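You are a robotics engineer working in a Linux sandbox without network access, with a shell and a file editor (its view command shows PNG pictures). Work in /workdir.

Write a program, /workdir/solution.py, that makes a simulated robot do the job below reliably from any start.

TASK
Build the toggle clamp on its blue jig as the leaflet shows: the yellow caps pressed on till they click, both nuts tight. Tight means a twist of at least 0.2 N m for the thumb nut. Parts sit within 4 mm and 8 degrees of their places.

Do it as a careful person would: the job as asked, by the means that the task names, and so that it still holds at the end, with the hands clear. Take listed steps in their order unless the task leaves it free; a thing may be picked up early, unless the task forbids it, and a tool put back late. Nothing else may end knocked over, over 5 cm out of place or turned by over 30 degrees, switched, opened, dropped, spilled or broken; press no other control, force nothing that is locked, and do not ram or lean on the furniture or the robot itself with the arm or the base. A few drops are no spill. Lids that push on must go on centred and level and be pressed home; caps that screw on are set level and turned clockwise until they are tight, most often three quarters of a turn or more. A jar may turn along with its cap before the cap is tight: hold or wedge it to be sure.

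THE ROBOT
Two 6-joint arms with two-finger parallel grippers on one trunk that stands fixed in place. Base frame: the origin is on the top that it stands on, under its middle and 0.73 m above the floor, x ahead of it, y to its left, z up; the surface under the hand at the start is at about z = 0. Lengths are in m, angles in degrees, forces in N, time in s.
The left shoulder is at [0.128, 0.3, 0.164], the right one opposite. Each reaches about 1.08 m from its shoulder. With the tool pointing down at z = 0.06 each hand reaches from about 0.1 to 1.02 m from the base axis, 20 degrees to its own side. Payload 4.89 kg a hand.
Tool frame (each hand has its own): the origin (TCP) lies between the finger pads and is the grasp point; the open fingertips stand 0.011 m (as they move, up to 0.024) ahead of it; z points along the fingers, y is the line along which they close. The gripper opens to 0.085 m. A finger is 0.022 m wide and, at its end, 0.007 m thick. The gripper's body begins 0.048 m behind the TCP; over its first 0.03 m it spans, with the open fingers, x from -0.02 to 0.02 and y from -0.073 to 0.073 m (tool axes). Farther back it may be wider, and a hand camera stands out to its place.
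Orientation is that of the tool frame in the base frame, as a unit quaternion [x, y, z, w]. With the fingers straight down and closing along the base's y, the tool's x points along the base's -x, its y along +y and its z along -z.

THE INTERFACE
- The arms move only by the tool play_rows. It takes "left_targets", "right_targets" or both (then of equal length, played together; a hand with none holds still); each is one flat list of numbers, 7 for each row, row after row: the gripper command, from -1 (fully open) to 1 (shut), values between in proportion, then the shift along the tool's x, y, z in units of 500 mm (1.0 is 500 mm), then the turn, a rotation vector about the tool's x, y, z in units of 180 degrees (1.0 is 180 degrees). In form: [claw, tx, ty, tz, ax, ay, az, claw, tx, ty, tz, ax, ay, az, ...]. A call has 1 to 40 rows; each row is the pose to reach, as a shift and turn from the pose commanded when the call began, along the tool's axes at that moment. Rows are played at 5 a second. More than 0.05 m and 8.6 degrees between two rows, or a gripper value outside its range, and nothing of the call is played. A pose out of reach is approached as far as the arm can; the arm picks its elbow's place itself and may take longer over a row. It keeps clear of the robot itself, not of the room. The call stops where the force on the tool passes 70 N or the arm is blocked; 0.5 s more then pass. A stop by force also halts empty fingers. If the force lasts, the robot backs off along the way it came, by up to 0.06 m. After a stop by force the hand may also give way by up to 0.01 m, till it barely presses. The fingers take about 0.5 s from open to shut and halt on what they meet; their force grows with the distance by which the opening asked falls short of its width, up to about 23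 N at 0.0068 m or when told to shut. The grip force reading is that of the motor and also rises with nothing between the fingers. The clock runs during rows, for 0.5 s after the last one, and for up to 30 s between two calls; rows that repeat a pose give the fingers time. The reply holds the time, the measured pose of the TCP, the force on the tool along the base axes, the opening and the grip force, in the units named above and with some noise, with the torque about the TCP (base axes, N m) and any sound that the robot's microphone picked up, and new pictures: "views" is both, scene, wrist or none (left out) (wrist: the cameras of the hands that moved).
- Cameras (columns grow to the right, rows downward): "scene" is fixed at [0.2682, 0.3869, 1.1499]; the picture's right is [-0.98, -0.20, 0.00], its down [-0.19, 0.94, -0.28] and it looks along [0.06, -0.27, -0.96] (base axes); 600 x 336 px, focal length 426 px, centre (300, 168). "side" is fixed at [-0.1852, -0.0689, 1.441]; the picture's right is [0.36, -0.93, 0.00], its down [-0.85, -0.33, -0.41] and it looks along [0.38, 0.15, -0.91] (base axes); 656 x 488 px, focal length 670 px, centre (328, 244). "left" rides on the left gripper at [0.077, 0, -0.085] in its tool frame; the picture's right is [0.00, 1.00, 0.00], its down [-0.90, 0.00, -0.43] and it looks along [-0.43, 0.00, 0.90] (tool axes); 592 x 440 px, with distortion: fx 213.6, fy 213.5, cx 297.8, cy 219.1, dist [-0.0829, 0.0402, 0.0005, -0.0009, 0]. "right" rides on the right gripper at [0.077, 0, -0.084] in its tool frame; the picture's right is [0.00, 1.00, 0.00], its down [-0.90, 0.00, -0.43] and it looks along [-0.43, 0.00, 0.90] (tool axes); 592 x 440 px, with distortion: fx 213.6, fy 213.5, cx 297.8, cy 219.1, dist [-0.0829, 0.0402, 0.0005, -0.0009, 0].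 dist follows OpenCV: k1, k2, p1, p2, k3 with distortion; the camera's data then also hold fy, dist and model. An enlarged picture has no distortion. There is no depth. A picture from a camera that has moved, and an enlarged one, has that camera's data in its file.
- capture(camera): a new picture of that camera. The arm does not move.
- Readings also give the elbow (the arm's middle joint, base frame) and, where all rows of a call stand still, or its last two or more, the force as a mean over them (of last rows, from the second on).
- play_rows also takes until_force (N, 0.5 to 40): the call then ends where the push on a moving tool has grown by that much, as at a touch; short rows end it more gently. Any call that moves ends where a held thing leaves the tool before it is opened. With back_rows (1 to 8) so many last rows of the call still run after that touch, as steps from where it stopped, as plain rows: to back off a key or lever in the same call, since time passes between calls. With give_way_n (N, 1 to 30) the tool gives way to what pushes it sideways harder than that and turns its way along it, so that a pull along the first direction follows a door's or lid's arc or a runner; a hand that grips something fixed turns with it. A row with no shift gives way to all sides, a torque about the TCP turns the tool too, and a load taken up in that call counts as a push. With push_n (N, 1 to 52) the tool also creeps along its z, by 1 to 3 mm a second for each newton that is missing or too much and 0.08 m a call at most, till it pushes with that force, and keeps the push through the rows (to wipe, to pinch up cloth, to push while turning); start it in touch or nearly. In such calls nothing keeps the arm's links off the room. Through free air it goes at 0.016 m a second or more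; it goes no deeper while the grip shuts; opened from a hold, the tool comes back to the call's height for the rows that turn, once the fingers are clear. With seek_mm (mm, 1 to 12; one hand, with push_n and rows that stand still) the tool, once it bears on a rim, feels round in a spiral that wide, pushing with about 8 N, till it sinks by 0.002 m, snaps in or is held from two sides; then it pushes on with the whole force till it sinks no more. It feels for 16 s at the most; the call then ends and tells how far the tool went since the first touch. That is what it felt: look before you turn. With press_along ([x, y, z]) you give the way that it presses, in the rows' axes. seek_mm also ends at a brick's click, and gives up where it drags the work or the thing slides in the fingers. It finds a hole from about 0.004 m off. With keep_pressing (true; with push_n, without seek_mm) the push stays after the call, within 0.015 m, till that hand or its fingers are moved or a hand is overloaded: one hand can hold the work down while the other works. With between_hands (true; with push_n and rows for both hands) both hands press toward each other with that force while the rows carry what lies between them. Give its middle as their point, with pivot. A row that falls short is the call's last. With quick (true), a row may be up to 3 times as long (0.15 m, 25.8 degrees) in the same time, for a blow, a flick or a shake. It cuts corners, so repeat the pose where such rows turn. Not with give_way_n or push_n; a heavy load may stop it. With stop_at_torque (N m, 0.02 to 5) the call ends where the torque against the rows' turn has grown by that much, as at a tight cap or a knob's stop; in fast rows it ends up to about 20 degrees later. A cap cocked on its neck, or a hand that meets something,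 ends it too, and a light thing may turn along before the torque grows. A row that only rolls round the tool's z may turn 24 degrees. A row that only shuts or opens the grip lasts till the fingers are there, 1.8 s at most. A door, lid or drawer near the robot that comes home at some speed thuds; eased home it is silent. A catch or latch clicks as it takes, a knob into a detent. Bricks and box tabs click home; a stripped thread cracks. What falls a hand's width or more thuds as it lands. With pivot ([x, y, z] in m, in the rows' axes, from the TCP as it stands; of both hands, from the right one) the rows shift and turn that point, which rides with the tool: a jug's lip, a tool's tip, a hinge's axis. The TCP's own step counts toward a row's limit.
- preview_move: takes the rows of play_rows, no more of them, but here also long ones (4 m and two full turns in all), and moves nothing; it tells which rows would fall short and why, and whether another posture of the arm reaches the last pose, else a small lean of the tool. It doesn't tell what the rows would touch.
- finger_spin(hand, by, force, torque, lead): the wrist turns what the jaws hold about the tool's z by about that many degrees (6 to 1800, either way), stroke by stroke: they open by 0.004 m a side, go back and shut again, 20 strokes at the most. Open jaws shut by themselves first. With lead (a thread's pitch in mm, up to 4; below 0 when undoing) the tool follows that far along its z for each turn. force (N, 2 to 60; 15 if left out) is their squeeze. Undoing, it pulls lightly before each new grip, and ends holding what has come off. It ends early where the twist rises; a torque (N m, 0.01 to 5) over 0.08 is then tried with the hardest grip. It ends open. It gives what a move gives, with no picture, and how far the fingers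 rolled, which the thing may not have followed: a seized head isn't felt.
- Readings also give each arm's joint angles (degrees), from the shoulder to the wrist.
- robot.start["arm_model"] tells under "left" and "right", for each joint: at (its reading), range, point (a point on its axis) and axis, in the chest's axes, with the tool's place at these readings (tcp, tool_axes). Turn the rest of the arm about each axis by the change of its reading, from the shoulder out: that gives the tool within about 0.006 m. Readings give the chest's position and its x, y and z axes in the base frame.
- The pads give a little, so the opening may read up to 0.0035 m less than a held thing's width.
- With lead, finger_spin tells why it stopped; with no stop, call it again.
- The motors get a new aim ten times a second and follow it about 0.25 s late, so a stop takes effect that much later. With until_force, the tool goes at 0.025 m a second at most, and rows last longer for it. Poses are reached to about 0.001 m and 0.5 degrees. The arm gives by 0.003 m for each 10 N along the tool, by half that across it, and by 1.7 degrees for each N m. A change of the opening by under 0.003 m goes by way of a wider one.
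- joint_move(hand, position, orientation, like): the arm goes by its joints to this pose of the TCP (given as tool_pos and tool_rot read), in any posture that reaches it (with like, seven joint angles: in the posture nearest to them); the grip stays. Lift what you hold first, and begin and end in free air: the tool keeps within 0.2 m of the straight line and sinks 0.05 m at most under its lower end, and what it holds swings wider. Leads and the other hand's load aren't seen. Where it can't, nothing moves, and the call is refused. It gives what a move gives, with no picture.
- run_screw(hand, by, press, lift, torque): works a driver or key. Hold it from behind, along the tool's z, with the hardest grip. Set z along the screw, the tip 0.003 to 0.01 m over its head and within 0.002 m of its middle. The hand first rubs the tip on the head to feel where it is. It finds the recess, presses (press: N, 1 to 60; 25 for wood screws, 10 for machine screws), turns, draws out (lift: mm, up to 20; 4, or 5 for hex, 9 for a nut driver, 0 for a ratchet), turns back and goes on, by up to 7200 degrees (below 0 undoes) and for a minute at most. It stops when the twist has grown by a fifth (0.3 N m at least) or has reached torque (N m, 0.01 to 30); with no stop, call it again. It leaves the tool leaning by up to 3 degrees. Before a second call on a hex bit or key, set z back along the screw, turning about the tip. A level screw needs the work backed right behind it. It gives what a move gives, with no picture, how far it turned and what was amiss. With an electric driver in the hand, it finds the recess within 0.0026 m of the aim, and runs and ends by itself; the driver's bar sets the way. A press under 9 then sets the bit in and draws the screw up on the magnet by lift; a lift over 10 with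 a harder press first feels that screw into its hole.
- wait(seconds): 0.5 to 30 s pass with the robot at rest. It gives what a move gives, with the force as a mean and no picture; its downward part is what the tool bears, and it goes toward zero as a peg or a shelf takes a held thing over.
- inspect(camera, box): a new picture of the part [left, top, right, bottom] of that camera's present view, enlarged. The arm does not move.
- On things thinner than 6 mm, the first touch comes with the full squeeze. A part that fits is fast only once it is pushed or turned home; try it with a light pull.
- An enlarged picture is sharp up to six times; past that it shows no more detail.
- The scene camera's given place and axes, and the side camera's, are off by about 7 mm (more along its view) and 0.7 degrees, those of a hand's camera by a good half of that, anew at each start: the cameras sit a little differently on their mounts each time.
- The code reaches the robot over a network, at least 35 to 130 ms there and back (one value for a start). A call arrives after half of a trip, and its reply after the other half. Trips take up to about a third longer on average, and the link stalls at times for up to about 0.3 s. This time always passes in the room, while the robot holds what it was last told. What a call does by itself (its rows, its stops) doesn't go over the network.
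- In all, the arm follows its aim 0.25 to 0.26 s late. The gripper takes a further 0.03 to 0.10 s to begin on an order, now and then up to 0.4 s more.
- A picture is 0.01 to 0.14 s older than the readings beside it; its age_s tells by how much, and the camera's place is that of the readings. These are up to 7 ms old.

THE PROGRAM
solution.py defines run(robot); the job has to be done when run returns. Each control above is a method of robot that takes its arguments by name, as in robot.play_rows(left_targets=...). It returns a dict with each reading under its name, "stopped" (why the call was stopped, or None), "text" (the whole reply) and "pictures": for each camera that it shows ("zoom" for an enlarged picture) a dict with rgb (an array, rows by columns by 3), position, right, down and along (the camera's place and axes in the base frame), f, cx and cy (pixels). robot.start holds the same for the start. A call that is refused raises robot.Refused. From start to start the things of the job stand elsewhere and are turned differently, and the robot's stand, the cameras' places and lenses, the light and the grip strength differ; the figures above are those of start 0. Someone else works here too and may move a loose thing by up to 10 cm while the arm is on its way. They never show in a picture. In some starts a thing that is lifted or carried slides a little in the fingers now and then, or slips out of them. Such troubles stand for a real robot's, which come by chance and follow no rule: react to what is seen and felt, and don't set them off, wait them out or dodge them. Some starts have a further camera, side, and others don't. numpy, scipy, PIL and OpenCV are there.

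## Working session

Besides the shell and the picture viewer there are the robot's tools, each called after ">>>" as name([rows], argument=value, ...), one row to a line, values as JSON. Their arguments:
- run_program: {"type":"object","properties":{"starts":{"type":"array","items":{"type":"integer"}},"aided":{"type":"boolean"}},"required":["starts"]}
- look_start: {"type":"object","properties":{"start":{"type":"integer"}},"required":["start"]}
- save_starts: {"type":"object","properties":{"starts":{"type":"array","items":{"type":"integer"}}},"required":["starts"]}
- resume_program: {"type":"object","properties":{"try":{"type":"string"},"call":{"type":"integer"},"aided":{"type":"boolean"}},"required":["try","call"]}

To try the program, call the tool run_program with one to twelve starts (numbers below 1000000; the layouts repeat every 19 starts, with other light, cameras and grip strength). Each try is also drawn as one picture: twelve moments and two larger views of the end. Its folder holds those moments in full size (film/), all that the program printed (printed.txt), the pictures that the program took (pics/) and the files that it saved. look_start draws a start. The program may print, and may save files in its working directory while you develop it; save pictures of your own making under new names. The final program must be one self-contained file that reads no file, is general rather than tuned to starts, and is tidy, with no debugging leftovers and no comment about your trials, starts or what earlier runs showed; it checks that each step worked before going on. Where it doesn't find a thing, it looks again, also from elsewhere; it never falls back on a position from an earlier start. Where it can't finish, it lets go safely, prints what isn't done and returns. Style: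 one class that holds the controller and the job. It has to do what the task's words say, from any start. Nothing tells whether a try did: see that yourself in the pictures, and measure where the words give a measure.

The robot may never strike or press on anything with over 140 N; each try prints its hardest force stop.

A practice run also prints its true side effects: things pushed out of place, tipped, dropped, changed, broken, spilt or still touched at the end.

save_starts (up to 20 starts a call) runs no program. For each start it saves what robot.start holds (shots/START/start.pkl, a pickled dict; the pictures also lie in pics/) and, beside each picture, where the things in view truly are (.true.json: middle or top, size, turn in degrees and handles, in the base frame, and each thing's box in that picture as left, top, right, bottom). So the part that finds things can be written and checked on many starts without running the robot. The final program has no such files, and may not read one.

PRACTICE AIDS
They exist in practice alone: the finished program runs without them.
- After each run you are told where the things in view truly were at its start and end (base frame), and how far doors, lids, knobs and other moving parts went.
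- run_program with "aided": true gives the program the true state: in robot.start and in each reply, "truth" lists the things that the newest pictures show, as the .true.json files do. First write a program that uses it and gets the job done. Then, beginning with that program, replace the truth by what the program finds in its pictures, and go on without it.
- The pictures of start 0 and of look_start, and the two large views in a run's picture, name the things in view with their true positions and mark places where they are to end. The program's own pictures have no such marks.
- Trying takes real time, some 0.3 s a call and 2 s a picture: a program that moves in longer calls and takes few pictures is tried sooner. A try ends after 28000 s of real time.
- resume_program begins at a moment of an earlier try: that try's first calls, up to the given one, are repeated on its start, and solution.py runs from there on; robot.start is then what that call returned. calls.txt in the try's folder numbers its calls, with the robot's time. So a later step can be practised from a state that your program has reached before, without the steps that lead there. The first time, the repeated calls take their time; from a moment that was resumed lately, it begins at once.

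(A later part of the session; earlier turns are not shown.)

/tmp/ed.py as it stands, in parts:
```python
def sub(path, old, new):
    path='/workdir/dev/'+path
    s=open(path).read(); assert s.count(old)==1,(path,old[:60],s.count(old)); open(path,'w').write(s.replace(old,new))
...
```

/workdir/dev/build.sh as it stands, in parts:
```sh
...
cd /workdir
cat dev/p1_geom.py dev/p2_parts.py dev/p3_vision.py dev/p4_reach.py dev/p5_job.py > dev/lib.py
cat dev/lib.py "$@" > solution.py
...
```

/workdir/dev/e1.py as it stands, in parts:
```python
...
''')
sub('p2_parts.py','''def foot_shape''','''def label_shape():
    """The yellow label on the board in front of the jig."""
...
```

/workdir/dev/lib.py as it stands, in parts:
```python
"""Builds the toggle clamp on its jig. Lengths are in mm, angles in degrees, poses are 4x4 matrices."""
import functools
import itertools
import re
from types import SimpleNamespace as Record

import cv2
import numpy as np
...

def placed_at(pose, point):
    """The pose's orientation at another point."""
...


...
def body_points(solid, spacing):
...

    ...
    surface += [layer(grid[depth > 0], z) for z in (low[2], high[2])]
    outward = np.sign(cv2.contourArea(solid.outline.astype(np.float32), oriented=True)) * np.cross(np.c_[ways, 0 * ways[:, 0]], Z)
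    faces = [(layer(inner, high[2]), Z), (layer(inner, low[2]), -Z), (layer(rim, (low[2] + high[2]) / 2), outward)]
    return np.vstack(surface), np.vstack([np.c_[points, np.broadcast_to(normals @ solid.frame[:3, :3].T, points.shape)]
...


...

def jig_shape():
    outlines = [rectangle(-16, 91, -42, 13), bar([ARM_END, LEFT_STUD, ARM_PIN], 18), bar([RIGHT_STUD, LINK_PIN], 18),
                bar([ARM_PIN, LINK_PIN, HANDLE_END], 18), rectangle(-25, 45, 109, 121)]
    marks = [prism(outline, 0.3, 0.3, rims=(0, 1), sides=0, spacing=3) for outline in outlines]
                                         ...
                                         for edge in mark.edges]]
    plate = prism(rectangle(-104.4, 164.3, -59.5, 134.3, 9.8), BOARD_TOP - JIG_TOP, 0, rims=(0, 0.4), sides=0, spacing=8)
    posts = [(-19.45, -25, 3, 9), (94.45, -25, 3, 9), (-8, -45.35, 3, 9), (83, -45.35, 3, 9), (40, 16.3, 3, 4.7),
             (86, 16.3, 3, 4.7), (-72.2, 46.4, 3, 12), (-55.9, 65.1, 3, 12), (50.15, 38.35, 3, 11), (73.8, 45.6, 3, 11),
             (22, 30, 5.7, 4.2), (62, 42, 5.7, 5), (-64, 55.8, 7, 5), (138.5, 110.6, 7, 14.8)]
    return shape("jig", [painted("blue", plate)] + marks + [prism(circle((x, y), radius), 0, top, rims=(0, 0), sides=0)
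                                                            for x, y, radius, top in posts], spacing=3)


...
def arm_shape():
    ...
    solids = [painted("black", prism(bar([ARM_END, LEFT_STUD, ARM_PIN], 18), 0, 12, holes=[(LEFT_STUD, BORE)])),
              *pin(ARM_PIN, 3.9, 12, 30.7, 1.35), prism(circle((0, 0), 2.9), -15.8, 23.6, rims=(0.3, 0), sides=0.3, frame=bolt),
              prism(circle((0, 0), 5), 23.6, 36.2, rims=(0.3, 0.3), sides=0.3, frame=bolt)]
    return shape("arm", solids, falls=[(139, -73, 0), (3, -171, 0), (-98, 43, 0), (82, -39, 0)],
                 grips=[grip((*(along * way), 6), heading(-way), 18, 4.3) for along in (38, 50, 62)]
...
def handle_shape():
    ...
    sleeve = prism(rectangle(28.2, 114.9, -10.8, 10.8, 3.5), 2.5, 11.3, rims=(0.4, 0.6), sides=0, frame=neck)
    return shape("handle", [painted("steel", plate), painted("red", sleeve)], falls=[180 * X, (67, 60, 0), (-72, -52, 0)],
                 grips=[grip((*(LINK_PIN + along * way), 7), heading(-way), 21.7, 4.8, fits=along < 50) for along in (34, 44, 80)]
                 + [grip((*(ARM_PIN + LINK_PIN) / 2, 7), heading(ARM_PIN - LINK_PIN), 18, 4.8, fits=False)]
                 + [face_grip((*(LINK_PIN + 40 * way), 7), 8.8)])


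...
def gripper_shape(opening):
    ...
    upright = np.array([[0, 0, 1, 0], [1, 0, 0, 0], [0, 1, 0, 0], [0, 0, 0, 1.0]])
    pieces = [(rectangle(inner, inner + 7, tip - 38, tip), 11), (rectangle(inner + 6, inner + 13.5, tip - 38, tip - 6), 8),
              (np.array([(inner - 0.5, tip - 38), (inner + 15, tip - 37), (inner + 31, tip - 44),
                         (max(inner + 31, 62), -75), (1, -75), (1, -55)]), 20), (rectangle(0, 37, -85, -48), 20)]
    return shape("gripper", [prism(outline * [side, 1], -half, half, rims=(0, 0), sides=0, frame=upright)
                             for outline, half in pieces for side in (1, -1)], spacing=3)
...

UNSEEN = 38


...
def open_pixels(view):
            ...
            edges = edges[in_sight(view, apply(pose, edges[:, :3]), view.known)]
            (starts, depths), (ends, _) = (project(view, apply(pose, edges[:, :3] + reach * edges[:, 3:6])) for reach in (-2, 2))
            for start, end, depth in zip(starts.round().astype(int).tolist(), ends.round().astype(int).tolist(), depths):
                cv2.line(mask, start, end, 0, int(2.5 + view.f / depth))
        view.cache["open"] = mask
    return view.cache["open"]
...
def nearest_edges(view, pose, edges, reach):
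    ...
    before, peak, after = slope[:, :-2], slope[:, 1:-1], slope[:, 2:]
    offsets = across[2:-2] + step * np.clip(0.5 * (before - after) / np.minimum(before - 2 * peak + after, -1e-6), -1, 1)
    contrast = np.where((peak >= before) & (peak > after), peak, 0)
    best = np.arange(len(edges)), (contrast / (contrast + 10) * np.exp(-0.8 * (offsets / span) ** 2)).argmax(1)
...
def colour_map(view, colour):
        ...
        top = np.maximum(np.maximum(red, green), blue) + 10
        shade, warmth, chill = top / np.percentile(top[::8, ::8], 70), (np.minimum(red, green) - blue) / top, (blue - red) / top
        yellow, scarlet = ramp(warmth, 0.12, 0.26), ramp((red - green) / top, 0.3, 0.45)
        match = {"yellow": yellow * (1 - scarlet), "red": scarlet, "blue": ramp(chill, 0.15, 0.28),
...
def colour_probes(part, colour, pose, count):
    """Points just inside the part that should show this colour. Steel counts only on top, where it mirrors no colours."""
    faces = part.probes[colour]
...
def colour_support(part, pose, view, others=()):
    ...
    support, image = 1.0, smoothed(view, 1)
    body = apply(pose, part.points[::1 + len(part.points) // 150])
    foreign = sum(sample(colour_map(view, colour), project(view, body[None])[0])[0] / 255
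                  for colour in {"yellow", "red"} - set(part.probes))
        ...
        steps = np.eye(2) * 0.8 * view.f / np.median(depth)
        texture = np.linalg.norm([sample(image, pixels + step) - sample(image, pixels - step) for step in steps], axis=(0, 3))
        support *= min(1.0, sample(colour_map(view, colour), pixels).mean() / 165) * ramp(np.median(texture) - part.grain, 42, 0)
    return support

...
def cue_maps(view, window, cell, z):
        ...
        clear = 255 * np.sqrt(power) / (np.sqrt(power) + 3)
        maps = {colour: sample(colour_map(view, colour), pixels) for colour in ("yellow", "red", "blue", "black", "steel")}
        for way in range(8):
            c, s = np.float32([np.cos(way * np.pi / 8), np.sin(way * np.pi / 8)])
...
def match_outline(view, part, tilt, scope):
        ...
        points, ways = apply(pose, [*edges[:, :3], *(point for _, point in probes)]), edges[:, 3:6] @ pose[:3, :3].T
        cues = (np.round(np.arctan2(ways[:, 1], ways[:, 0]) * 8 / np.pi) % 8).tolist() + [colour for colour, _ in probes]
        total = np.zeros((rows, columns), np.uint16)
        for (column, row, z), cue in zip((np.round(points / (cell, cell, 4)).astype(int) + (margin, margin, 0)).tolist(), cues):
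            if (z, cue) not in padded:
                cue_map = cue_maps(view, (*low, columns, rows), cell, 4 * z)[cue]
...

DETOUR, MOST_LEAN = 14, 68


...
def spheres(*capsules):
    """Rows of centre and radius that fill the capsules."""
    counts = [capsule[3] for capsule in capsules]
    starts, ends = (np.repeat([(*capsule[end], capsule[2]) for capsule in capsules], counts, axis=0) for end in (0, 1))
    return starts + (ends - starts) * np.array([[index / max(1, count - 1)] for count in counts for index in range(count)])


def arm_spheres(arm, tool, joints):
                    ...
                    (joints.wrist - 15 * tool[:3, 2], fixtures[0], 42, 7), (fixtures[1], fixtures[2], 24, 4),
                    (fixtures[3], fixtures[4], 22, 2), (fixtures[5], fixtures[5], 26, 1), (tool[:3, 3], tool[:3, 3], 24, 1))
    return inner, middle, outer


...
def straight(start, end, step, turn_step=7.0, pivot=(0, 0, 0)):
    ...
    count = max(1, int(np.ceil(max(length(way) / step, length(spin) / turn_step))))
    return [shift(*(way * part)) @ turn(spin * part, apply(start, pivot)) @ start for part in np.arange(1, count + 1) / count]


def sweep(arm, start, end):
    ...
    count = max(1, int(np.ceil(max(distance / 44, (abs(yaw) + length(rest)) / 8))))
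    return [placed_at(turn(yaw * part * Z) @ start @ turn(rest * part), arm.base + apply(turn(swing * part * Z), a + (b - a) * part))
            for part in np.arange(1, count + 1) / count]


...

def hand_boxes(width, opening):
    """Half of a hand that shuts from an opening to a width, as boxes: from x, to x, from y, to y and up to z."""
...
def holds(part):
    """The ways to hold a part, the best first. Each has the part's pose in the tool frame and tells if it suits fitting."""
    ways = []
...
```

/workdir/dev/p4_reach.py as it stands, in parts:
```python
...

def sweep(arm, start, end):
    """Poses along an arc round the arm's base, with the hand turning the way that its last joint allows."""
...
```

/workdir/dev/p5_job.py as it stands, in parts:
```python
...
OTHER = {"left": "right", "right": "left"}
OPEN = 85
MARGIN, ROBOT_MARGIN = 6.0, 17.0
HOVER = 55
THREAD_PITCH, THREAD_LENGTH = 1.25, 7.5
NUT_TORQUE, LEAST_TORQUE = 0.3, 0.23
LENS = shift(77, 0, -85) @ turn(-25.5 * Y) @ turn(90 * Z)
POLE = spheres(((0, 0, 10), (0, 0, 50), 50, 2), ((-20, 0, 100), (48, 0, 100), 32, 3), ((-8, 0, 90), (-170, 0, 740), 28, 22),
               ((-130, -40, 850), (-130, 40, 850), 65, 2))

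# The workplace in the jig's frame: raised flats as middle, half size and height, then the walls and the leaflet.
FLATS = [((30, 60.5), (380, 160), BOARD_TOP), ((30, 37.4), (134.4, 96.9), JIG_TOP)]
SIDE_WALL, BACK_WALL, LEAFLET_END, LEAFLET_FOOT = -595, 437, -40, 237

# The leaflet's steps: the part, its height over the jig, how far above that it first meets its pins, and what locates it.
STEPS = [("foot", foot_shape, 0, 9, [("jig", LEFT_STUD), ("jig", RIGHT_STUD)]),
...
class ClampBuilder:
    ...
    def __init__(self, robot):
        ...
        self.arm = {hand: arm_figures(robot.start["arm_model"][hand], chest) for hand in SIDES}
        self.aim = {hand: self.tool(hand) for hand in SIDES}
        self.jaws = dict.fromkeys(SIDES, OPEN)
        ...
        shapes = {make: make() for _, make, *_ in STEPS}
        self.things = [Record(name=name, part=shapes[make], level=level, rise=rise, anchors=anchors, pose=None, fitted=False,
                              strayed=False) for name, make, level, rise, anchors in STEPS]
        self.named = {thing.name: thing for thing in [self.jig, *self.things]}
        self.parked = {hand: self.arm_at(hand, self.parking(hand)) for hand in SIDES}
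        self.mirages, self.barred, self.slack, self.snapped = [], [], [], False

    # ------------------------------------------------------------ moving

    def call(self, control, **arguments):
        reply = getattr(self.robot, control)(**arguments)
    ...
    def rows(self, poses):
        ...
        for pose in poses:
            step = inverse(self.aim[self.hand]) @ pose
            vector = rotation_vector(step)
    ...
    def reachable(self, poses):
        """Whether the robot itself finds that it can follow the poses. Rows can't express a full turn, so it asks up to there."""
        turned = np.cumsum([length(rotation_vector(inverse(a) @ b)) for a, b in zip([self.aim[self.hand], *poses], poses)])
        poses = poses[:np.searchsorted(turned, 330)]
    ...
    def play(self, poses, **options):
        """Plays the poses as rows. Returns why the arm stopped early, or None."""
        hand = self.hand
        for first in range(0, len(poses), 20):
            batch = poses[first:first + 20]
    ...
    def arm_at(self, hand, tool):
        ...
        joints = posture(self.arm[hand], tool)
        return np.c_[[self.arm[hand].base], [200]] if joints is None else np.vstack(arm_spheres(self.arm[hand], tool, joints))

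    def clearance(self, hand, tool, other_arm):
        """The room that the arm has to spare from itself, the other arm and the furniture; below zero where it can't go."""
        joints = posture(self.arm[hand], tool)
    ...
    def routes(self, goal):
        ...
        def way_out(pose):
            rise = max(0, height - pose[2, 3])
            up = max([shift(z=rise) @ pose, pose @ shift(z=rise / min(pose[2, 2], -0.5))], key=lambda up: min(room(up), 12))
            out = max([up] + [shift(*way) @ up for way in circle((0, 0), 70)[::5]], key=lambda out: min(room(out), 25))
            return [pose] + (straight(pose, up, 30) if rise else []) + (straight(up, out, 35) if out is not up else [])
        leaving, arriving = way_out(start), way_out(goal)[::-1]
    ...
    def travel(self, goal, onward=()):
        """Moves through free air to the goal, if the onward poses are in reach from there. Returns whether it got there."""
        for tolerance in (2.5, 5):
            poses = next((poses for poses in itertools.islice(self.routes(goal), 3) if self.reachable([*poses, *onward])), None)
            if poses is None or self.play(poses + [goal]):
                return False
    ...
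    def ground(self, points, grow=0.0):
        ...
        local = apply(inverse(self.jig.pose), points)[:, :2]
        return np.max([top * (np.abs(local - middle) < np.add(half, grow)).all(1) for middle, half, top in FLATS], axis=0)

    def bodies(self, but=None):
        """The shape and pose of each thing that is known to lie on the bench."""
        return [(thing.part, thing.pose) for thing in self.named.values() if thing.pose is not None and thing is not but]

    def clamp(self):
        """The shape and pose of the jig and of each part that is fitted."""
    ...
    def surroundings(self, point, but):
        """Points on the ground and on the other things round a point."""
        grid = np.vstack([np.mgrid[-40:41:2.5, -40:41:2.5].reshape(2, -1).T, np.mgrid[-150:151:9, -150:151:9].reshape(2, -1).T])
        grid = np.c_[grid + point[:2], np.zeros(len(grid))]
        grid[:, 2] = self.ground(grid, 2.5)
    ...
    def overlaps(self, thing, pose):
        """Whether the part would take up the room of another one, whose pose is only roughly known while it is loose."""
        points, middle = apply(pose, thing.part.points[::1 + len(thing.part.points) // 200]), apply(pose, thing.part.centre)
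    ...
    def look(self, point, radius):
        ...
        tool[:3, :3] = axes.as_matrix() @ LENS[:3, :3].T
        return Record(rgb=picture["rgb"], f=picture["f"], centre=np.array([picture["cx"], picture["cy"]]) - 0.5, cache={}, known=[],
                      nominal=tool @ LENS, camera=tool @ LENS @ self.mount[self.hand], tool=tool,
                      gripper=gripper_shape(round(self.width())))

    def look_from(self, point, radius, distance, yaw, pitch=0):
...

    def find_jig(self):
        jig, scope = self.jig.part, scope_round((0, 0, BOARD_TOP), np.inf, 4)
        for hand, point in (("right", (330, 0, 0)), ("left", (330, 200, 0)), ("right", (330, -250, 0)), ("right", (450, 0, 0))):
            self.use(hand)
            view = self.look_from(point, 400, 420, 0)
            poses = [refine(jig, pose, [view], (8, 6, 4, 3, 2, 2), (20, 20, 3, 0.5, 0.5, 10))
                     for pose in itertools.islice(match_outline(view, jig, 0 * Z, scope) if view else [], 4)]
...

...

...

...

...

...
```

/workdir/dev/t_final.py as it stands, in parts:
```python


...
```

```bash
cd /workdir/dev; cp p*.py ../tmp/bak7/; cp lib.py ../tmp/bak7/lib_before.py; python3 - <<'E'
from ed import *
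import re
# ---- p1
sub('p1_geom.py', '''"""Builds the toggle clamp on its jig. Lengths are in mm, angles in degrees, poses are 4x4 matrices."""
''', '''"""Builds the toggle clamp on its jig.

The hand cameras find the jig and the loose parts by matching models of their shapes to the pictures. Each part is
then gripped, measured in the hand, lowered over its pins by feel and checked in its seat, in the leaflet's order.
Lengths are in mm, angles in degrees, forces in N, and poses are 4x4 matrices.
"""
''')
sub('p1_geom.py', '''def placed_at(pose, point):''', '''def thinned(points, count):
    """Evenly chosen points, that many at the most."""
    return points[::1 + len(points) // count]


def placed_at(pose, point):''')
# ---- p2
sub('p2_parts.py', '''    outward = np.sign(cv2.contourArea(solid.outline.astype(np.float32), oriented=True)) * np.cross(np.c_[ways, 0 * ways[:, 0]], Z)
''', '''    winding = np.sign(cv2.contourArea(solid.outline.astype(np.float32), oriented=True))
    outward = winding * np.cross(np.c_[ways, np.zeros(len(ways))], Z)
''')
sub('p2_parts.py', '''def jig_shape():
''', '''def jig_shape():
    """The blue plate with the parts' printed outlines, and its posts as x, y, radius and height."""
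''')
sub('p2_parts.py', '''    plate = prism(rectangle(-104.4, 164.3, -59.5, 134.3, 9.8), BOARD_TOP - JIG_TOP, 0, rims=(0, 0.4), sides=0, spacing=8)
''', '''    plate = prism(rectangle(-104.4, 164.3, -59.5, 134.3, 9.8), BOARD_TOP - JIG_TOP, 0,
                  rims=(0, 0.4), sides=0, spacing=8)
''')
sub('p2_parts.py', '''    return shape("jig", [painted("blue", plate)] + marks + [prism(circle((x, y), radius), 0, top, rims=(0, 0), sides=0)
                                                            for x, y, radius, top in posts], spacing=3)
''', '''    posts = [prism(circle((x, y), radius), 0, top, rims=(0, 0), sides=0) for x, y, radius, top in posts]
    return shape("jig", [painted("blue", plate), *marks, *posts], spacing=3)
''')
sub('p2_parts.py', '''              *pin(ARM_PIN, 3.9, 12, 30.7, 1.35), prism(circle((0, 0), 2.9), -15.8, 23.6, rims=(0.3, 0), sides=0.3, frame=bolt),
''', '''              *pin(ARM_PIN, 3.9, 12, 30.7, 1.35),
              prism(circle((0, 0), 2.9), -15.8, 23.6, rims=(0.3, 0), sides=0.3, frame=bolt),
''')
sub('p2_parts.py', '''    return shape("handle", [painted("steel", plate), painted("red", sleeve)], falls=[180 * X, (67, 60, 0), (-72, -52, 0)],
                 grips=[grip((*(LINK_PIN + along * way), 7), heading(-way), 21.7, 4.8, fits=along < 50) for along in (34, 44, 80)]
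''', '''    return shape("handle", [painted("steel", plate), painted("red", sleeve)],
                 falls=[180 * X, (67, 60, 0), (-72, -52, 0)],
                 grips=[grip((*(LINK_PIN + along * way), 7), heading(-way), 21.7, 4.8, fits=along < 50)
                        for along in (34, 44, 80)]
''')
sub('p2_parts.py', '''    pieces = [(rectangle(inner, inner + 7, tip - 38, tip), 11), (rectangle(inner + 6, inner + 13.5, tip - 38, tip - 6), 8),
              (np.array([(inner - 0.5, tip - 38), (inner + 15, tip - 37), (inner + 31, tip - 44),
                         (max(inner + 31, 62), -75), (1, -75), (1, -55)]), 20), (rectangle(0, 37, -85, -48), 20)]
''', '''    links = np.array([(inner - 0.5, tip - 38), (inner + 15, tip - 37), (inner + 31, tip - 44),
                      (max(inner + 31, 62), -75), (1, -75), (1, -55)])
    pieces = [(rectangle(inner, inner + 7, tip - 38, tip), 11),
              (rectangle(inner + 6, inner + 13.5, tip - 38, tip - 6), 8),
              (links, 20), (rectangle(0, 37, -85, -48), 20)]
''')
# ---- p3
sub('p3_vision.py', '''            (starts, depths), (ends, _) = (project(view, apply(pose, edges[:, :3] + reach * edges[:, 3:6])) for reach in (-2, 2))
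            for start, end, depth in zip(starts.round().astype(int).tolist(), ends.round().astype(int).tolist(), depths):
                cv2.line(mask, start, end, 0, int(2.5 + view.f / depth))
''', '''            starts, depths = project(view, apply(pose, edges[:, :3] - 2 * edges[:, 3:6]))
            ends = project(view, apply(pose, edges[:, :3] + 2 * edges[:, 3:6]))[0]
            for (start, end), depth in zip(np.stack([starts, ends], 1).round().astype(int).tolist(), depths):
                cv2.line(mask, start, end, 0, int(2.5 + view.f / depth))
''')
sub('p3_vision.py', '''    offsets = across[2:-2] + step * np.clip(0.5 * (before - after) / np.minimum(before - 2 * peak + after, -1e-6), -1, 1)
''', '''    vertex = 0.5 * (before - after) / np.minimum(before - 2 * peak + after, -1e-6)
    offsets = across[2:-2] + step * np.clip(vertex, -1, 1)
''')
sub('p3_vision.py', '''        shade, warmth, chill = top / np.percentile(top[::8, ::8], 70), (np.minimum(red, green) - blue) / top, (blue - red) / top
''', '''        shade = top / np.percentile(top[::8, ::8], 70)
        warmth, chill = (np.minimum(red, green) - blue) / top, (blue - red) / top
''')
sub('p3_vision.py', '''Points just inside the part that should show this colour. Steel counts only on top, where it mirrors no colours.''',
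 '''Points just inside the part that should show this colour. Steel counts only on top: its sides mirror colours.''')
sub('p3_vision.py', '''    body = apply(pose, part.points[::1 + len(part.points) // 150])
''', '''    body = apply(pose, thinned(part.points, 150))
''')
sub('p3_vision.py', '''        texture = np.linalg.norm([sample(image, pixels + step) - sample(image, pixels - step) for step in steps], axis=(0, 3))
        support *= min(1.0, sample(colour_map(view, colour), pixels).mean() / 165) * ramp(np.median(texture) - part.grain, 42, 0)
''', '''        slopes = [sample(image, pixels + step) - sample(image, pixels - step) for step in steps]
        plain = ramp(np.median(np.linalg.norm(slopes, axis=(0, 3))) - part.grain, 42, 0)
        support *= min(1.0, sample(colour_map(view, colour), pixels).mean() / 165) * plain
''')
sub('p3_vision.py', '''        maps = {colour: sample(colour_map(view, colour), pixels) for colour in ("yellow", "red", "blue", "black", "steel")}
''', '''        maps = {colour: sample(colour_map(view, colour), pixels) for colour in COLOURS}
''')
sub('p3_vision.py', '''UNSEEN = 38
''', '''COLOURS = ("yellow", "red", "blue", "black", "steel")
UNSEEN = 38  # what a cue is worth, out of 255, where the picture doesn't show the room
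''')
sub('p3_vision.py', '''        cues = (np.round(np.arctan2(ways[:, 1], ways[:, 0]) * 8 / np.pi) % 8).tolist() + [colour for colour, _ in probes]
        total = np.zeros((rows, columns), np.uint16)
        for (column, row, z), cue in zip((np.round(points / (cell, cell, 4)).astype(int) + (margin, margin, 0)).tolist(), cues):
''', '''        directions = np.round(np.arctan2(ways[:, 1], ways[:, 0]) * 8 / np.pi) % 8
        cells = np.round(points / (cell, cell, 4)).astype(int) + (margin, margin, 0)
        total = np.zeros((rows, columns), np.uint16)
        for (column, row, z), cue in zip(cells.tolist(), directions.tolist() + [colour for colour, _ in probes]):
''')
# ---- p4
sub('p4_reach.py', '''DETOUR, MOST_LEAN = 14, 68
''', '''DETOUR = 14  # the cost of laying a part down to grip it anew
MOST_LEAN = 68
''')
sub('p4_reach.py', '''    """Rows of centre and radius that fill the capsules."""''', '''    """Rows of centre and radius that fill the capsules, each given as start, end, radius and number of spheres."""''')
sub('p4_reach.py', '''    return starts + (ends - starts) * np.array([[index / max(1, count - 1)] for count in counts for index in range(count)])
''', '''    shares = np.array([[index / max(1, count - 1)] for count in counts for index in range(count)])
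    return starts + (ends - starts) * shares
''')
sub('p4_reach.py', '''                    (fixtures[3], fixtures[4], 22, 2), (fixtures[5], fixtures[5], 26, 1), (tool[:3, 3], tool[:3, 3], 24, 1))
''', '''                    (fixtures[3], fixtures[4], 22, 2), (fixtures[5], fixtures[5], 26, 1),
                    (tool[:3, 3], tool[:3, 3], 24, 1))
''')
sub('p4_reach.py', '''    return [shift(*(way * part)) @ turn(spin * part, apply(start, pivot)) @ start for part in np.arange(1, count + 1) / count]
''', '''    return [shift(*(way * share)) @ turn(spin * share, apply(start, pivot)) @ start
            for share in np.arange(1, count + 1) / count]
''')
sub('p4_reach.py', '''    return [placed_at(turn(yaw * part * Z) @ start @ turn(rest * part), arm.base + apply(turn(swing * part * Z), a + (b - a) * part))
            for part in np.arange(1, count + 1) / count]
''', '''    return [placed_at(turn(yaw * share * Z) @ start @ turn(rest * share),
                      arm.base + apply(turn(swing * share * Z), a + (b - a) * share))
            for share in np.arange(1, count + 1) / count]
''')
sub('p4_reach.py', '''def hand_boxes(width, opening):''', '''def facing(tool):
    """The yaw of a tool that points down."""
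    return heading(-tool[:3, 0])


def hand_boxes(width, opening):''')
sub('p4_reach.py', '''The ways to hold a part, the best first. Each has the part's pose in the tool frame and tells if it suits fitting.''',
 '''The ways to hold a part, the best first: its pose in the tool frame, and whether it can be fitted like that.''')
E
grep -n "pivot" p4_reach.py p5_job.py; grep -ln "\.aim" *.py
```

```text
p4_reach.py:72:def straight(start, end, step, turn_step=7.0, pivot=(0, 0, 0)):
p4_reach.py:73:    """Poses along a straight line, the start left out. The turn is about the pivot, given in the tool frame."""
p4_reach.py:74:    way, spin = apply(end, pivot) - apply(start, pivot), rotation_vector(end @ inverse(start))
p4_reach.py:76:    return [shift(*(way * share)) @ turn(spin * share, apply(start, pivot)) @ start
lib.py
o_r.py
p5_job.py
t_b.py
t_dev.py
t_drop.py
t_prev.py
t_torque.py
```

```bash
cd /workdir/dev; grep -n "straight(" p*.py | cut -c1-150; python3 - <<'E'
from ed import *
import re
between('p4_reach.py', 'def straight(', 'def sweep(', '''def straight(start, end, step):
    """Poses along a straight line, at most a step and 7 degrees apart, the start left out."""
    way, spin = end[:3, 3] - start[:3, 3], rotation_vector(end @ inverse(start))
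    count = max(1, int(np.ceil(max(length(way) / step, length(spin) / 7))))
    return [shift(*(way * share)) @ turn(spin * share, start[:3, 3]) @ start
            for share in np.arange(1, count + 1) / count]


''')
p='/workdir/dev/p5_job.py'; s=open(p).read()
s=s.replace('self.aim[self.hand]','self.AIM').replace('self.aim[','self.aims[').replace('self.aim = {','self.aims = {').replace('self.AIM','self.aim')
s=re.sub(r'heading\(-(self\.aim|plan\.pick)\[:3, 0\]\)',r'facing(\1)',s)
s=re.sub(r'((?:thing\.)?part\.points)\[::1 \+ len\(\1\) // (\d+)\]',r'thinned(\1, \2)',s)
open(p,'w').write(s)
f='p5_job.py'
sub(f,'''OPEN = 85
MARGIN, ROBOT_MARGIN = 6.0, 17.0
HOVER = 55
THREAD_PITCH, THREAD_LENGTH = 1.25, 7.5
NUT_TORQUE, LEAST_TORQUE = 0.3, 0.23
LENS = shift(77, 0, -85) @ turn(-25.5 * Y) @ turn(90 * Z)
POLE = spheres(((0, 0, 10), (0, 0, 50), 50, 2), ((-20, 0, 100), (48, 0, 100), 32, 3), ((-8, 0, 90), (-170, 0, 740), 28, 22),
               ((-130, -40, 850), (-130, 40, 850), 65, 2))
''','''OPEN = 85
MARGIN, ROBOT_MARGIN = 6.0, 17.0  # room kept round the arm, and on top of that from the robot itself
HOVER = 55  # how far short of a grip the hand takes its last look
THREAD_PITCH, THREAD_LENGTH = 1.25, 7.5
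NUT_TORQUE, LEAST_TORQUE = 0.3, 0.23  # N m: the twist aimed at, and the least that counts as tight
LENS = shift(77, 0, -85) @ turn(-25.5 * Y) @ turn(90 * Z)  # a hand camera's nominal pose in the tool frame

# The robot's mast, which stands between its arms.
POLE = spheres(((0, 0, 10), (0, 0, 50), 50, 2), ((-20, 0, 100), (48, 0, 100), 32, 3),
               ((-8, 0, 90), (-170, 0, 740), 28, 22), ((-130, -40, 850), (-130, 40, 850), 65, 2))
''')
sub(f,"# The leaflet's steps: the part, its height over the jig, how far above that it first meets its pins, and what locates it.",
      "# The leaflet's steps: the part, its height over the jig, how far above that it meets its pins, and what locates it.")
sub(f,'''        self.things = [Record(name=name, part=shapes[make], level=level, rise=rise, anchors=anchors, pose=None, fitted=False,
                              strayed=False) for name, make, level, rise, anchors in STEPS]
''','''        self.things = [Record(name=name, part=shapes[make], level=level, rise=rise, anchors=anchors,
                              pose=None, fitted=False, strayed=False) for name, make, level, rise, anchors in STEPS]
''')
sub(f,'''        self.mirages, self.barred, self.slack, self.snapped = [], [], [], False

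    # ------------------------------------------------------------ moving

''','''        self.mirages = []  # parts and places where a closer look or a grip didn't find them
        self.barred = []  # hands and grips that proved out of reach
        self.slack = []  # nuts that are on but not tight
        self.snapped = False

    # ------------------------------------------------------------ moving

    @property
    def aim(self):
        """The pose last commanded to the working hand."""
        return self.aims[self.hand]

    @aim.setter
    def aim(self, pose):
        self.aims[self.hand] = pose

''')
sub(f,'''        """Whether the robot itself finds that it can follow the poses. Rows can't express a full turn, so it asks up to there."""
''','''        """Whether the robot finds that it can follow the poses, as far as rows can express their turn."""
''')
sub(f,'''        hand = self.hand
        for first in range(0, len(poses), 20):''','''        for first in range(0, len(poses), 20):''')
sub(f,'''zip([self.aims[hand], *batch], batch)''','''zip([self.aim, *batch], batch)''')
sub(f,'''self.aims[hand] = min(line''','''self.aim = min(line''')
sub(f,'''self.aims[hand] = self.tool() if stopped''','''self.aim = self.tool() if stopped''')
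sub(f,'''        return np.c_[[self.arm[hand].base], [200]] if joints is None else np.vstack(arm_spheres(self.arm[hand], tool, joints))
''','''        if joints is None:
            return np.array([[*self.arm[hand].base, 200]])
        return np.vstack(arm_spheres(self.arm[hand], tool, joints))
''')
sub(f,"The room that the arm has to spare from itself, the other arm and the furniture; below zero where it can't go.",
      "The arm's room to spare from itself, the other arm and the furniture; below zero where it can't go.")
sub(f,'''            up = max([shift(z=rise) @ pose, pose @ shift(z=rise / min(pose[2, 2], -0.5))], key=lambda up: min(room(up), 12))
''','''            up = max([shift(z=rise) @ pose, pose @ shift(z=rise / min(pose[2, 2], -0.5))],
                     key=lambda up: min(room(up), 12))
''')
sub(f,"Moves through free air to the goal, if the onward poses are in reach from there. Returns whether it got there.",
      "Moves through free air to the goal, if the onward poses are in reach too. Returns whether it got there.")
sub(f,'''            poses = next((poses for poses in itertools.islice(self.routes(goal), 3) if self.reachable([*poses, *onward])), None)
''','''            routes = itertools.islice(self.routes(goal), 3)
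            poses = next((poses for poses in routes if self.reachable([*poses, *onward])), None)
''')
sub(f,'''        return np.max([top * (np.abs(local - middle) < np.add(half, grow)).all(1) for middle, half, top in FLATS], axis=0)
''','''        heights = [top * (np.abs(local - middle) < np.add(half, grow)).all(1) for middle, half, top in FLATS]
        return np.max(heights, axis=0)
''')
sub(f,'''        return [(thing.part, thing.pose) for thing in self.named.values() if thing.pose is not None and thing is not but]
''','''        return [(thing.part, thing.pose) for thing in self.named.values()
                if thing.pose is not None and thing is not but]
''')
sub(f,'''        grid = np.vstack([np.mgrid[-40:41:2.5, -40:41:2.5].reshape(2, -1).T, np.mgrid[-150:151:9, -150:151:9].reshape(2, -1).T])
''','''        fine, coarse = np.mgrid[-40:41:2.5, -40:41:2.5], np.mgrid[-150:151:9, -150:151:9]
        grid = np.hstack([fine.reshape(2, -1), coarse.reshape(2, -1)]).T
''')
sub(f,"Whether the part would take up the room of another one, whose pose is only roughly known while it is loose.",
      "Whether the part would take up the room of another one, whose pose is only rough while it is loose.")
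sub(f,'''        return Record(rgb=picture["rgb"], f=picture["f"], centre=np.array([picture["cx"], picture["cy"]]) - 0.5, cache={}, known=[],
                      nominal=tool @ LENS, camera=tool @ LENS @ self.mount[self.hand], tool=tool,
                      gripper=gripper_shape(round(self.width())))
''','''        return Record(rgb=picture["rgb"], f=picture["f"], centre=np.array([picture["cx"], picture["cy"]]) - 0.5,
                      nominal=tool @ LENS, camera=tool @ LENS @ self.mount[self.hand], tool=tool,
                      gripper=gripper_shape(round(self.width())), known=[], cache={})
''')
sub(f,'''    def find_jig(self):
''','''    def find_jig(self):
        """The jig's pose, looked for from one place after another over the bench."""
''')
sub(f,'''        for hand, point in (("right", (330, 0, 0)), ("left", (330, 200, 0)), ("right", (330, -250, 0)), ("right", (450, 0, 0))):
            self.use(hand)
            view = self.look_from(point, 400, 420, 0)
''','''        for hand, x, y in (("right", 330, 0), ("left", 330, 200), ("right", 330, -250), ("right", 450, 0)):
            self.use(hand)
            view = self.look_from((x, y, 0), 400, 420, 0)
''')
sub(f,"Keeps the edges of the labels, the jig and the fitted parts from being taken for a loose part's in these views.",
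      "Keeps the edges of the labels, the jig and the fitted parts from being taken for a loose part's.")
sub(f,'''            return (((x < LEAFLET_END - 30) & (y > LEAFLET_FOOT)).mean() < 0.15 and in_sight(view, points, ()).mean() > 0.6
                    and colour_support(part, pose, view) > 0.4)
''','''            return (((x < LEAFLET_END - 30) & (y > LEAFLET_FOOT)).mean() < 0.15
                    and in_sight(view, points, ()).mean() > 0.6 and colour_support(part, pose, view) > 0.4)
''')
sub(f,'''            scope = scope_round(apply(self.jig.pose, (30, 37, 6)), 175, 2.5) if stage == 2 else scope_round(5 * Z, np.inf, 2.5)
            for pose in self.sightings(part, view, tilts, scope):
''','''            middle, reach = (apply(self.jig.pose, (30, 37, 6)), 175) if stage == 2 else (5 * Z, np.inf)
            for pose in self.sightings(part, view, tilts, scope_round(middle, reach, 2.5)):
''')
sub(f,'''                    refuted = sum(seen is part and length(apply(pose, part.centre) - at) < 25 for seen, at in self.mirages)
''','''                    middle = apply(pose, part.centre)
                    refuted = sum(seen is part and length(middle - at) < 25 for seen, at in self.mirages)
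''')
sub(f,'''        for thing in sorted(loose, key=lambda thing: ("handle", "foot", "arm", "link", "nut", "cap", "strap").index(thing.part.name)):
''','''        order = ("handle", "foot", "arm", "link", "nut", "cap", "strap")
        for thing in sorted(loose, key=lambda thing: order.index(thing.part.name)):
''')
sub(f,"Finds all loose parts anew, the large ones first.","Finds all loose parts anew, the most distinct ones first.")
sub(f,'''        poses = self.sightings(part, view, part.leans + part.falls + all_tilts(part), scope_round((x, y, level), part.radius + 45, 1.5))
''','''        scope = scope_round((x, y, level), part.radius + 45, 1.5)
        poses = self.sightings(part, view, part.leans + part.falls + all_tilts(part), scope)
''')
sub(f,"Looks closely at where a loose part was last seen, twice if in doubt. Returns the views, if the part is there.",
      "Looks closely at where a loose part was last seen, twice if in doubt. Returns the views if it is there.")
sub(f,'''        nearest = min(SIDES, key=lambda hand: abs(length((middle - self.arm[hand].base)[:2]) - 450) - 150 * (hand == self.hand))
''','''        reaches = {hand: length((middle - self.arm[hand].base)[:2]) for hand in SIDES}
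        nearest = min(SIDES, key=lambda hand: abs(reaches[hand] - 450) - 150 * (hand == self.hand))
''')
sub(f,'''        floor, things = (hand_gap(apply(inverse(tool), points), width, width + 7) for points in (around.ground, around.things))
''','''        floor, things = (hand_gap(apply(inverse(tool), points), width, width + 7)
                         for points in (around.ground, around.things))
''')
sub(f,'''            if steady and length(step[:3, 3]) < 15 and length(rotation_vector(step)) < 20 and self.reachable([above, plan.pick]):
''','''            poised = steady and length(step[:3, 3]) < 15 and length(rotation_vector(step)) < 20
            if poised and self.reachable([above, plan.pick]):
''')
sub(f,'''    def grasp(self, thing, plan):
''','''    def grasp(self, thing, plan):
        """Feels its way down round the part and shuts the jaws. Returns whether they hold the expected width."""
''')
sub(f,'''                thing.pose = shift(*spot) @ turn(heading((tool @ load.held)[:3, 0]) * Z) @ shift(*-thing.part.centre * (1, 1, 0))
''','''                yaw = heading((tool @ load.held)[:3, 0])
                thing.pose = shift(*spot) @ turn(yaw * Z) @ shift(*-thing.part.centre[:2])
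''')
sub(f,"Whether the hand has room at the goal, however the part has shifted in it. A nut must lie on the tool's axis.",
      "Whether the hand has room at the goal, however the part has shifted. A nut must lie on the tool's axis.")
sub(f,'''        return (angle_between(goal[:3, 2], -Z) < 45
                and hand_gap(apply(inverse(goal), np.vstack([around.ground, around.things])), load.width, load.width + 4) > -1)
''','''        points = apply(inverse(goal), np.vstack([around.ground, around.things]))
        return angle_between(goal[:3, 2], -Z) < 45 and hand_gap(points, load.width, load.width + 4) > -1
''')
sub(f,"Lowers the held part over its pins, feeling for them if it meets a rim. Returns whether it got all the way.",
      "Lowers the held part over its pins, feeling for them if it meets a rim. Returns whether it got down.")
sub(f,'''        heights = np.r_[np.arange(thing.rise + 3, thing.rise - 6, -1), np.arange(thing.rise - 6, 3, -2.5), np.arange(3, -2.1, -1)]
''','''        entry = thing.rise - 6
        heights = np.r_[np.arange(thing.rise + 3, entry, -1), np.arange(entry, 3, -2.5), np.arange(3, -2.1, -1)]
''')
sub(f,'''        reply = self.call("finger_spin", hand=self.hand, by=degrees, lead=np.copysign(THREAD_PITCH, degrees), torque=NUT_TORQUE)
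''','''        lead = np.copysign(THREAD_PITCH, degrees)
        reply = self.call("finger_spin", hand=self.hand, by=degrees, lead=lead, torque=NUT_TORQUE)
''')
sub(f,"Turns the nut on slowly with the hardest grip, and lets go. Returns whether it bore the twist of a tight nut.",
      "Turns the nut on slowly with the hardest grip, and lets go. Returns whether it bore a tight nut's twist.")
sub(f,'''            seated = length(apply(thing.pose, part.centre) - middle) < 2.5 and apart(part, thing.pose, seat) < 2.5 + part.radius / 30
''','''            seated = (length(apply(thing.pose, part.centre) - middle) < 2.5
                      and apart(part, thing.pose, seat) < 2.5 + part.radius / 30)
''')
sub(f,'''        missing = [thing.name for thing in self.things if not thing.fitted] + [f"tightening the {name}" for name in self.slack]
        print("Not done: " + ", ".join(missing) + "." if missing else "The clamp is built: both caps clicked, both nuts are tight.")
''','''        missing = [f"fitting the {thing.name}" for thing in self.things if not thing.fitted]
        missing += [f"tightening the {name}" for name in self.slack]
        if missing:
            print(f"Not done: {', '.join(missing)}.")
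        else:
            print("The clamp is built: both caps clicked, both nuts are tight.")
''')
sub(f,'''    def prepare(self):
''','''    def prepare(self):
        """Finds the jig, calibrates both hand cameras on it and finds the loose parts."""
''')
sub(f,'''    def build(self, thing):
''','''    def build(self, thing):
        """Fits one part, with a new grip whenever it slips, moves or won't go in as it is held."""
''')
for t in ('t_dev.py','t_drop.py'):
    p='/workdir/dev/'+t; s=open(p).read()
    s=s.replace('self.aim[self.hand]','self.aim').replace('dict(self.aim)','dict(self.aims)').replace('self.aim, self.jaws','self.aims, self.jaws').replace('.aim[','.aims[')
    open(p,'w').write(s)
E
cd ..; dev/build.sh dev/t_final.py; awk '{ if (length($0) > 120) print FNR": "$0 }' solution.py; grep -n "aim" dev/t_dev.py dev/t_drop.py | cut -c1-160; diff <(sed 's/self.aim\[self.hand\]/self.aim/g' tmp/bak7/p5_job.py) dev/p5_job.py | grep -c '^>'; grep -n "aims\[" dev/p5_job.py
```

```text
p4_reach.py:72:def straight(start, end, step, turn_step=7.0, pivot=(0, 0, 0)):
p4_reach.py:84:        return straight(start, end, 40)
p5_job.py:94:                line = [pose for a, b in zip([self.aim[hand], *batch], batch) for pose in [a, *straight(a, b, 0.1)]]
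p5_job.py:155:            return [pose] + (straight(pose, up, 30) if rise else []) + (straight(up, out, 35) if out is not up else [])
p5_job.py:181:        return self.play(straight(self.aim[self.hand], goal, step), **options)
p5_job.py:574:        self.play(straight(above, near, 10) + straight(near, plan.pick, 2), until_force=4)
dev/t_dev.py:79:        self.states[self.n] = dict(aim=dict(self.aims), jaws=dict(self.jaws), mount=dict(self.mount), hand=self.hand, things={t.name: (t.pose, t
dev/t_dev.py:81:        self.aims, self.jaws, self.mount, self.hand = st['aim'], st['jaws'], st['mount'], st['hand']
dev/t_drop.py:39:            r = self.call('play_rows', **rows); self.aim = self.tool() if r['stopped'] else batch[-1]
102
61:        return self.aims[self.hand]
65:        self.aims[self.hand] = pose
161:        room = functools.partial(self.clearance, hand, other_arm=self.arm_at(OTHER[hand], self.aims[OTHER[hand]]))
506:        now, then = (posture(self.arm[hand], pose) for pose in (self.aims[hand], tool))
```

```bash
cd /workdir/dev; cat off.py; cat o_bench.py | head -40
```

```text
import sys; sys.path.insert(0,'/workdir/dev')
from lib import *
import pickle, glob, json, time
np.set_printoptions(suppress=True,precision=2,linewidth=220)
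def load(path):
    d=pickle.load(open(path,'rb')); vs=[]
    for v in d['views']:
        v=dict(v); v['rgb']=cv2.imdecode(v['rgb'],1); vs.append(Record(cache={},known=[],gripper=gripper_shape(v['opening']),**v))
    d['views']=vs; return d
def draw(view,items=(),k=2,others=()):
    im=cv2.resize(view.rgb,None,fx=k,fy=k,interpolation=cv2.INTER_CUBIC)
    cols=[(255,0,255),(0,255,0),(0,255,255),(255,128,0),(255,0,0)]
    for i,(part,pose) in enumerate(items):
        e=visible_edges(view,part,pose,others)[0]
        if len(e)==0: continue
        for p in project(view,apply(pose,e[:,:3]))[0]:
            q=(p+0.5)*k-0.5
            cv2.circle(im,(int(round(q[0]*16)),int(round(q[1]*16))),12,cols[i%5],-1,cv2.LINE_AA,4)
    return im
def sheet(ims,out,ncols,w=None):
    h=max(i.shape[0] for i in ims); ww=max(i.shape[1] for i in ims)
    ims=[np.pad(i,((0,h-i.shape[0]),(0,ww-i.shape[1]),(0,0))) for i in ims]
    while len(ims)%ncols: ims.append(np.zeros_like(ims[0]))
    m=np.vstack([np.hstack(ims[i:i+ncols]) for i in range(0,len(ims),ncols)])
    if w: m=cv2.resize(m,None,fx=w/m.shape[1],fy=w/m.shape[1],interpolation=cv2.INTER_AREA)
    cv2.imwrite(out,m[...,::-1])
def truth(s):
    seen={}
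    for f in glob.glob(f'/workdir/shots/{s%19}/pics/*.true.json'):
        for t in json.load(open(f))['things']: seen[(t['name'],tuple(t['centre']))]=t
    return [(n.split()[-1],1000*np.array(c),t['yaw'],t['tilt']) for (n,c),t in seen.items()]
PARTS={p.name:p for p in (foot_shape(),arm_shape(),link_shape(),handle_shape(),strap_shape(),cap_shape(),nut_shape())}
from off import *
import resource, multiprocessing as mp
cv2.setNumThreads(1)
def one(s):
    d=load(f'../tmp/survey{s}.pkl' if isinstance(s,int) else f'../runs/{s}/views.pkl'); n=s if isinstance(s,int) else int(s.split('start')[1])
    b=ClampBuilder(Record(start=pickle.load(open(f'../shots/{n%19}/start.pkl','rb')))); b.jig.pose=d['jig']
    views=[v for v in d['views'] if v.tag=='survey'][:6]; d=None
    t0=time.time(); b.take_stock(views); out=f'{s}: {time.time()-t0:.0f}s {resource.getrusage(0).ru_maxrss//1000}MB'; T=truth(n); sc=[]
    for t in b.things:
        if t.pose is None: out+=f' [{t.name} MISSING]'; continue
        c=apply(t.pose,t.part.centre); tr=min((x for x in T if x[0]==t.part.name),key=lambda x:length(x[1]-c))
        e=length(tr[1]-c); dy=abs((heading(t.pose[:3,0])-tr[2]+t.part.period/2)%t.part.period-t.part.period/2) if t.part.period else 0; tl=angle_between(t.pose[:3,2],Z)
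        C=[c for v in views for f in range(4) for c in v.cache.get((t.part.name,f),[])]; k=max(c[1] for c in C if c[0] is t.pose); sc.append(k)
        F=[c[1] for c in C if min(length(x[1]-apply(c[0],t.part.centre)) for x in T if x[0] in PARTS)>40]
        if F and max(F)>k-0.15: out+=f' ({t.name} {k:.2f} false {max(F):.2f})'
        if e>6 or (dy>8 and tr[3]<45) or abs(tl-tr[3])>10: out+=f' [{t.name} e{e:.0f} yaw{dy:.0f} tilt{tl:.0f}/{tr[3]} k{k:.2f}'+(f' at {c.round()}]' if e>30 else ']')
    pickle.dump(({t.name:t.pose for t in b.things},b.jig.pose),open(f'../tmp/stock{s}.pkl','wb'))
    return out+f' min {min(sc):.2f}'
if __name__=='__main__':
    L=[int(a) if a.isdigit() else a for a in sys.argv[1:]] or list(range(19))
    with mp.Pool(2,maxtasksperchild=1) as p:
        for o in p.imap(one,L): print(o,flush=True)
```

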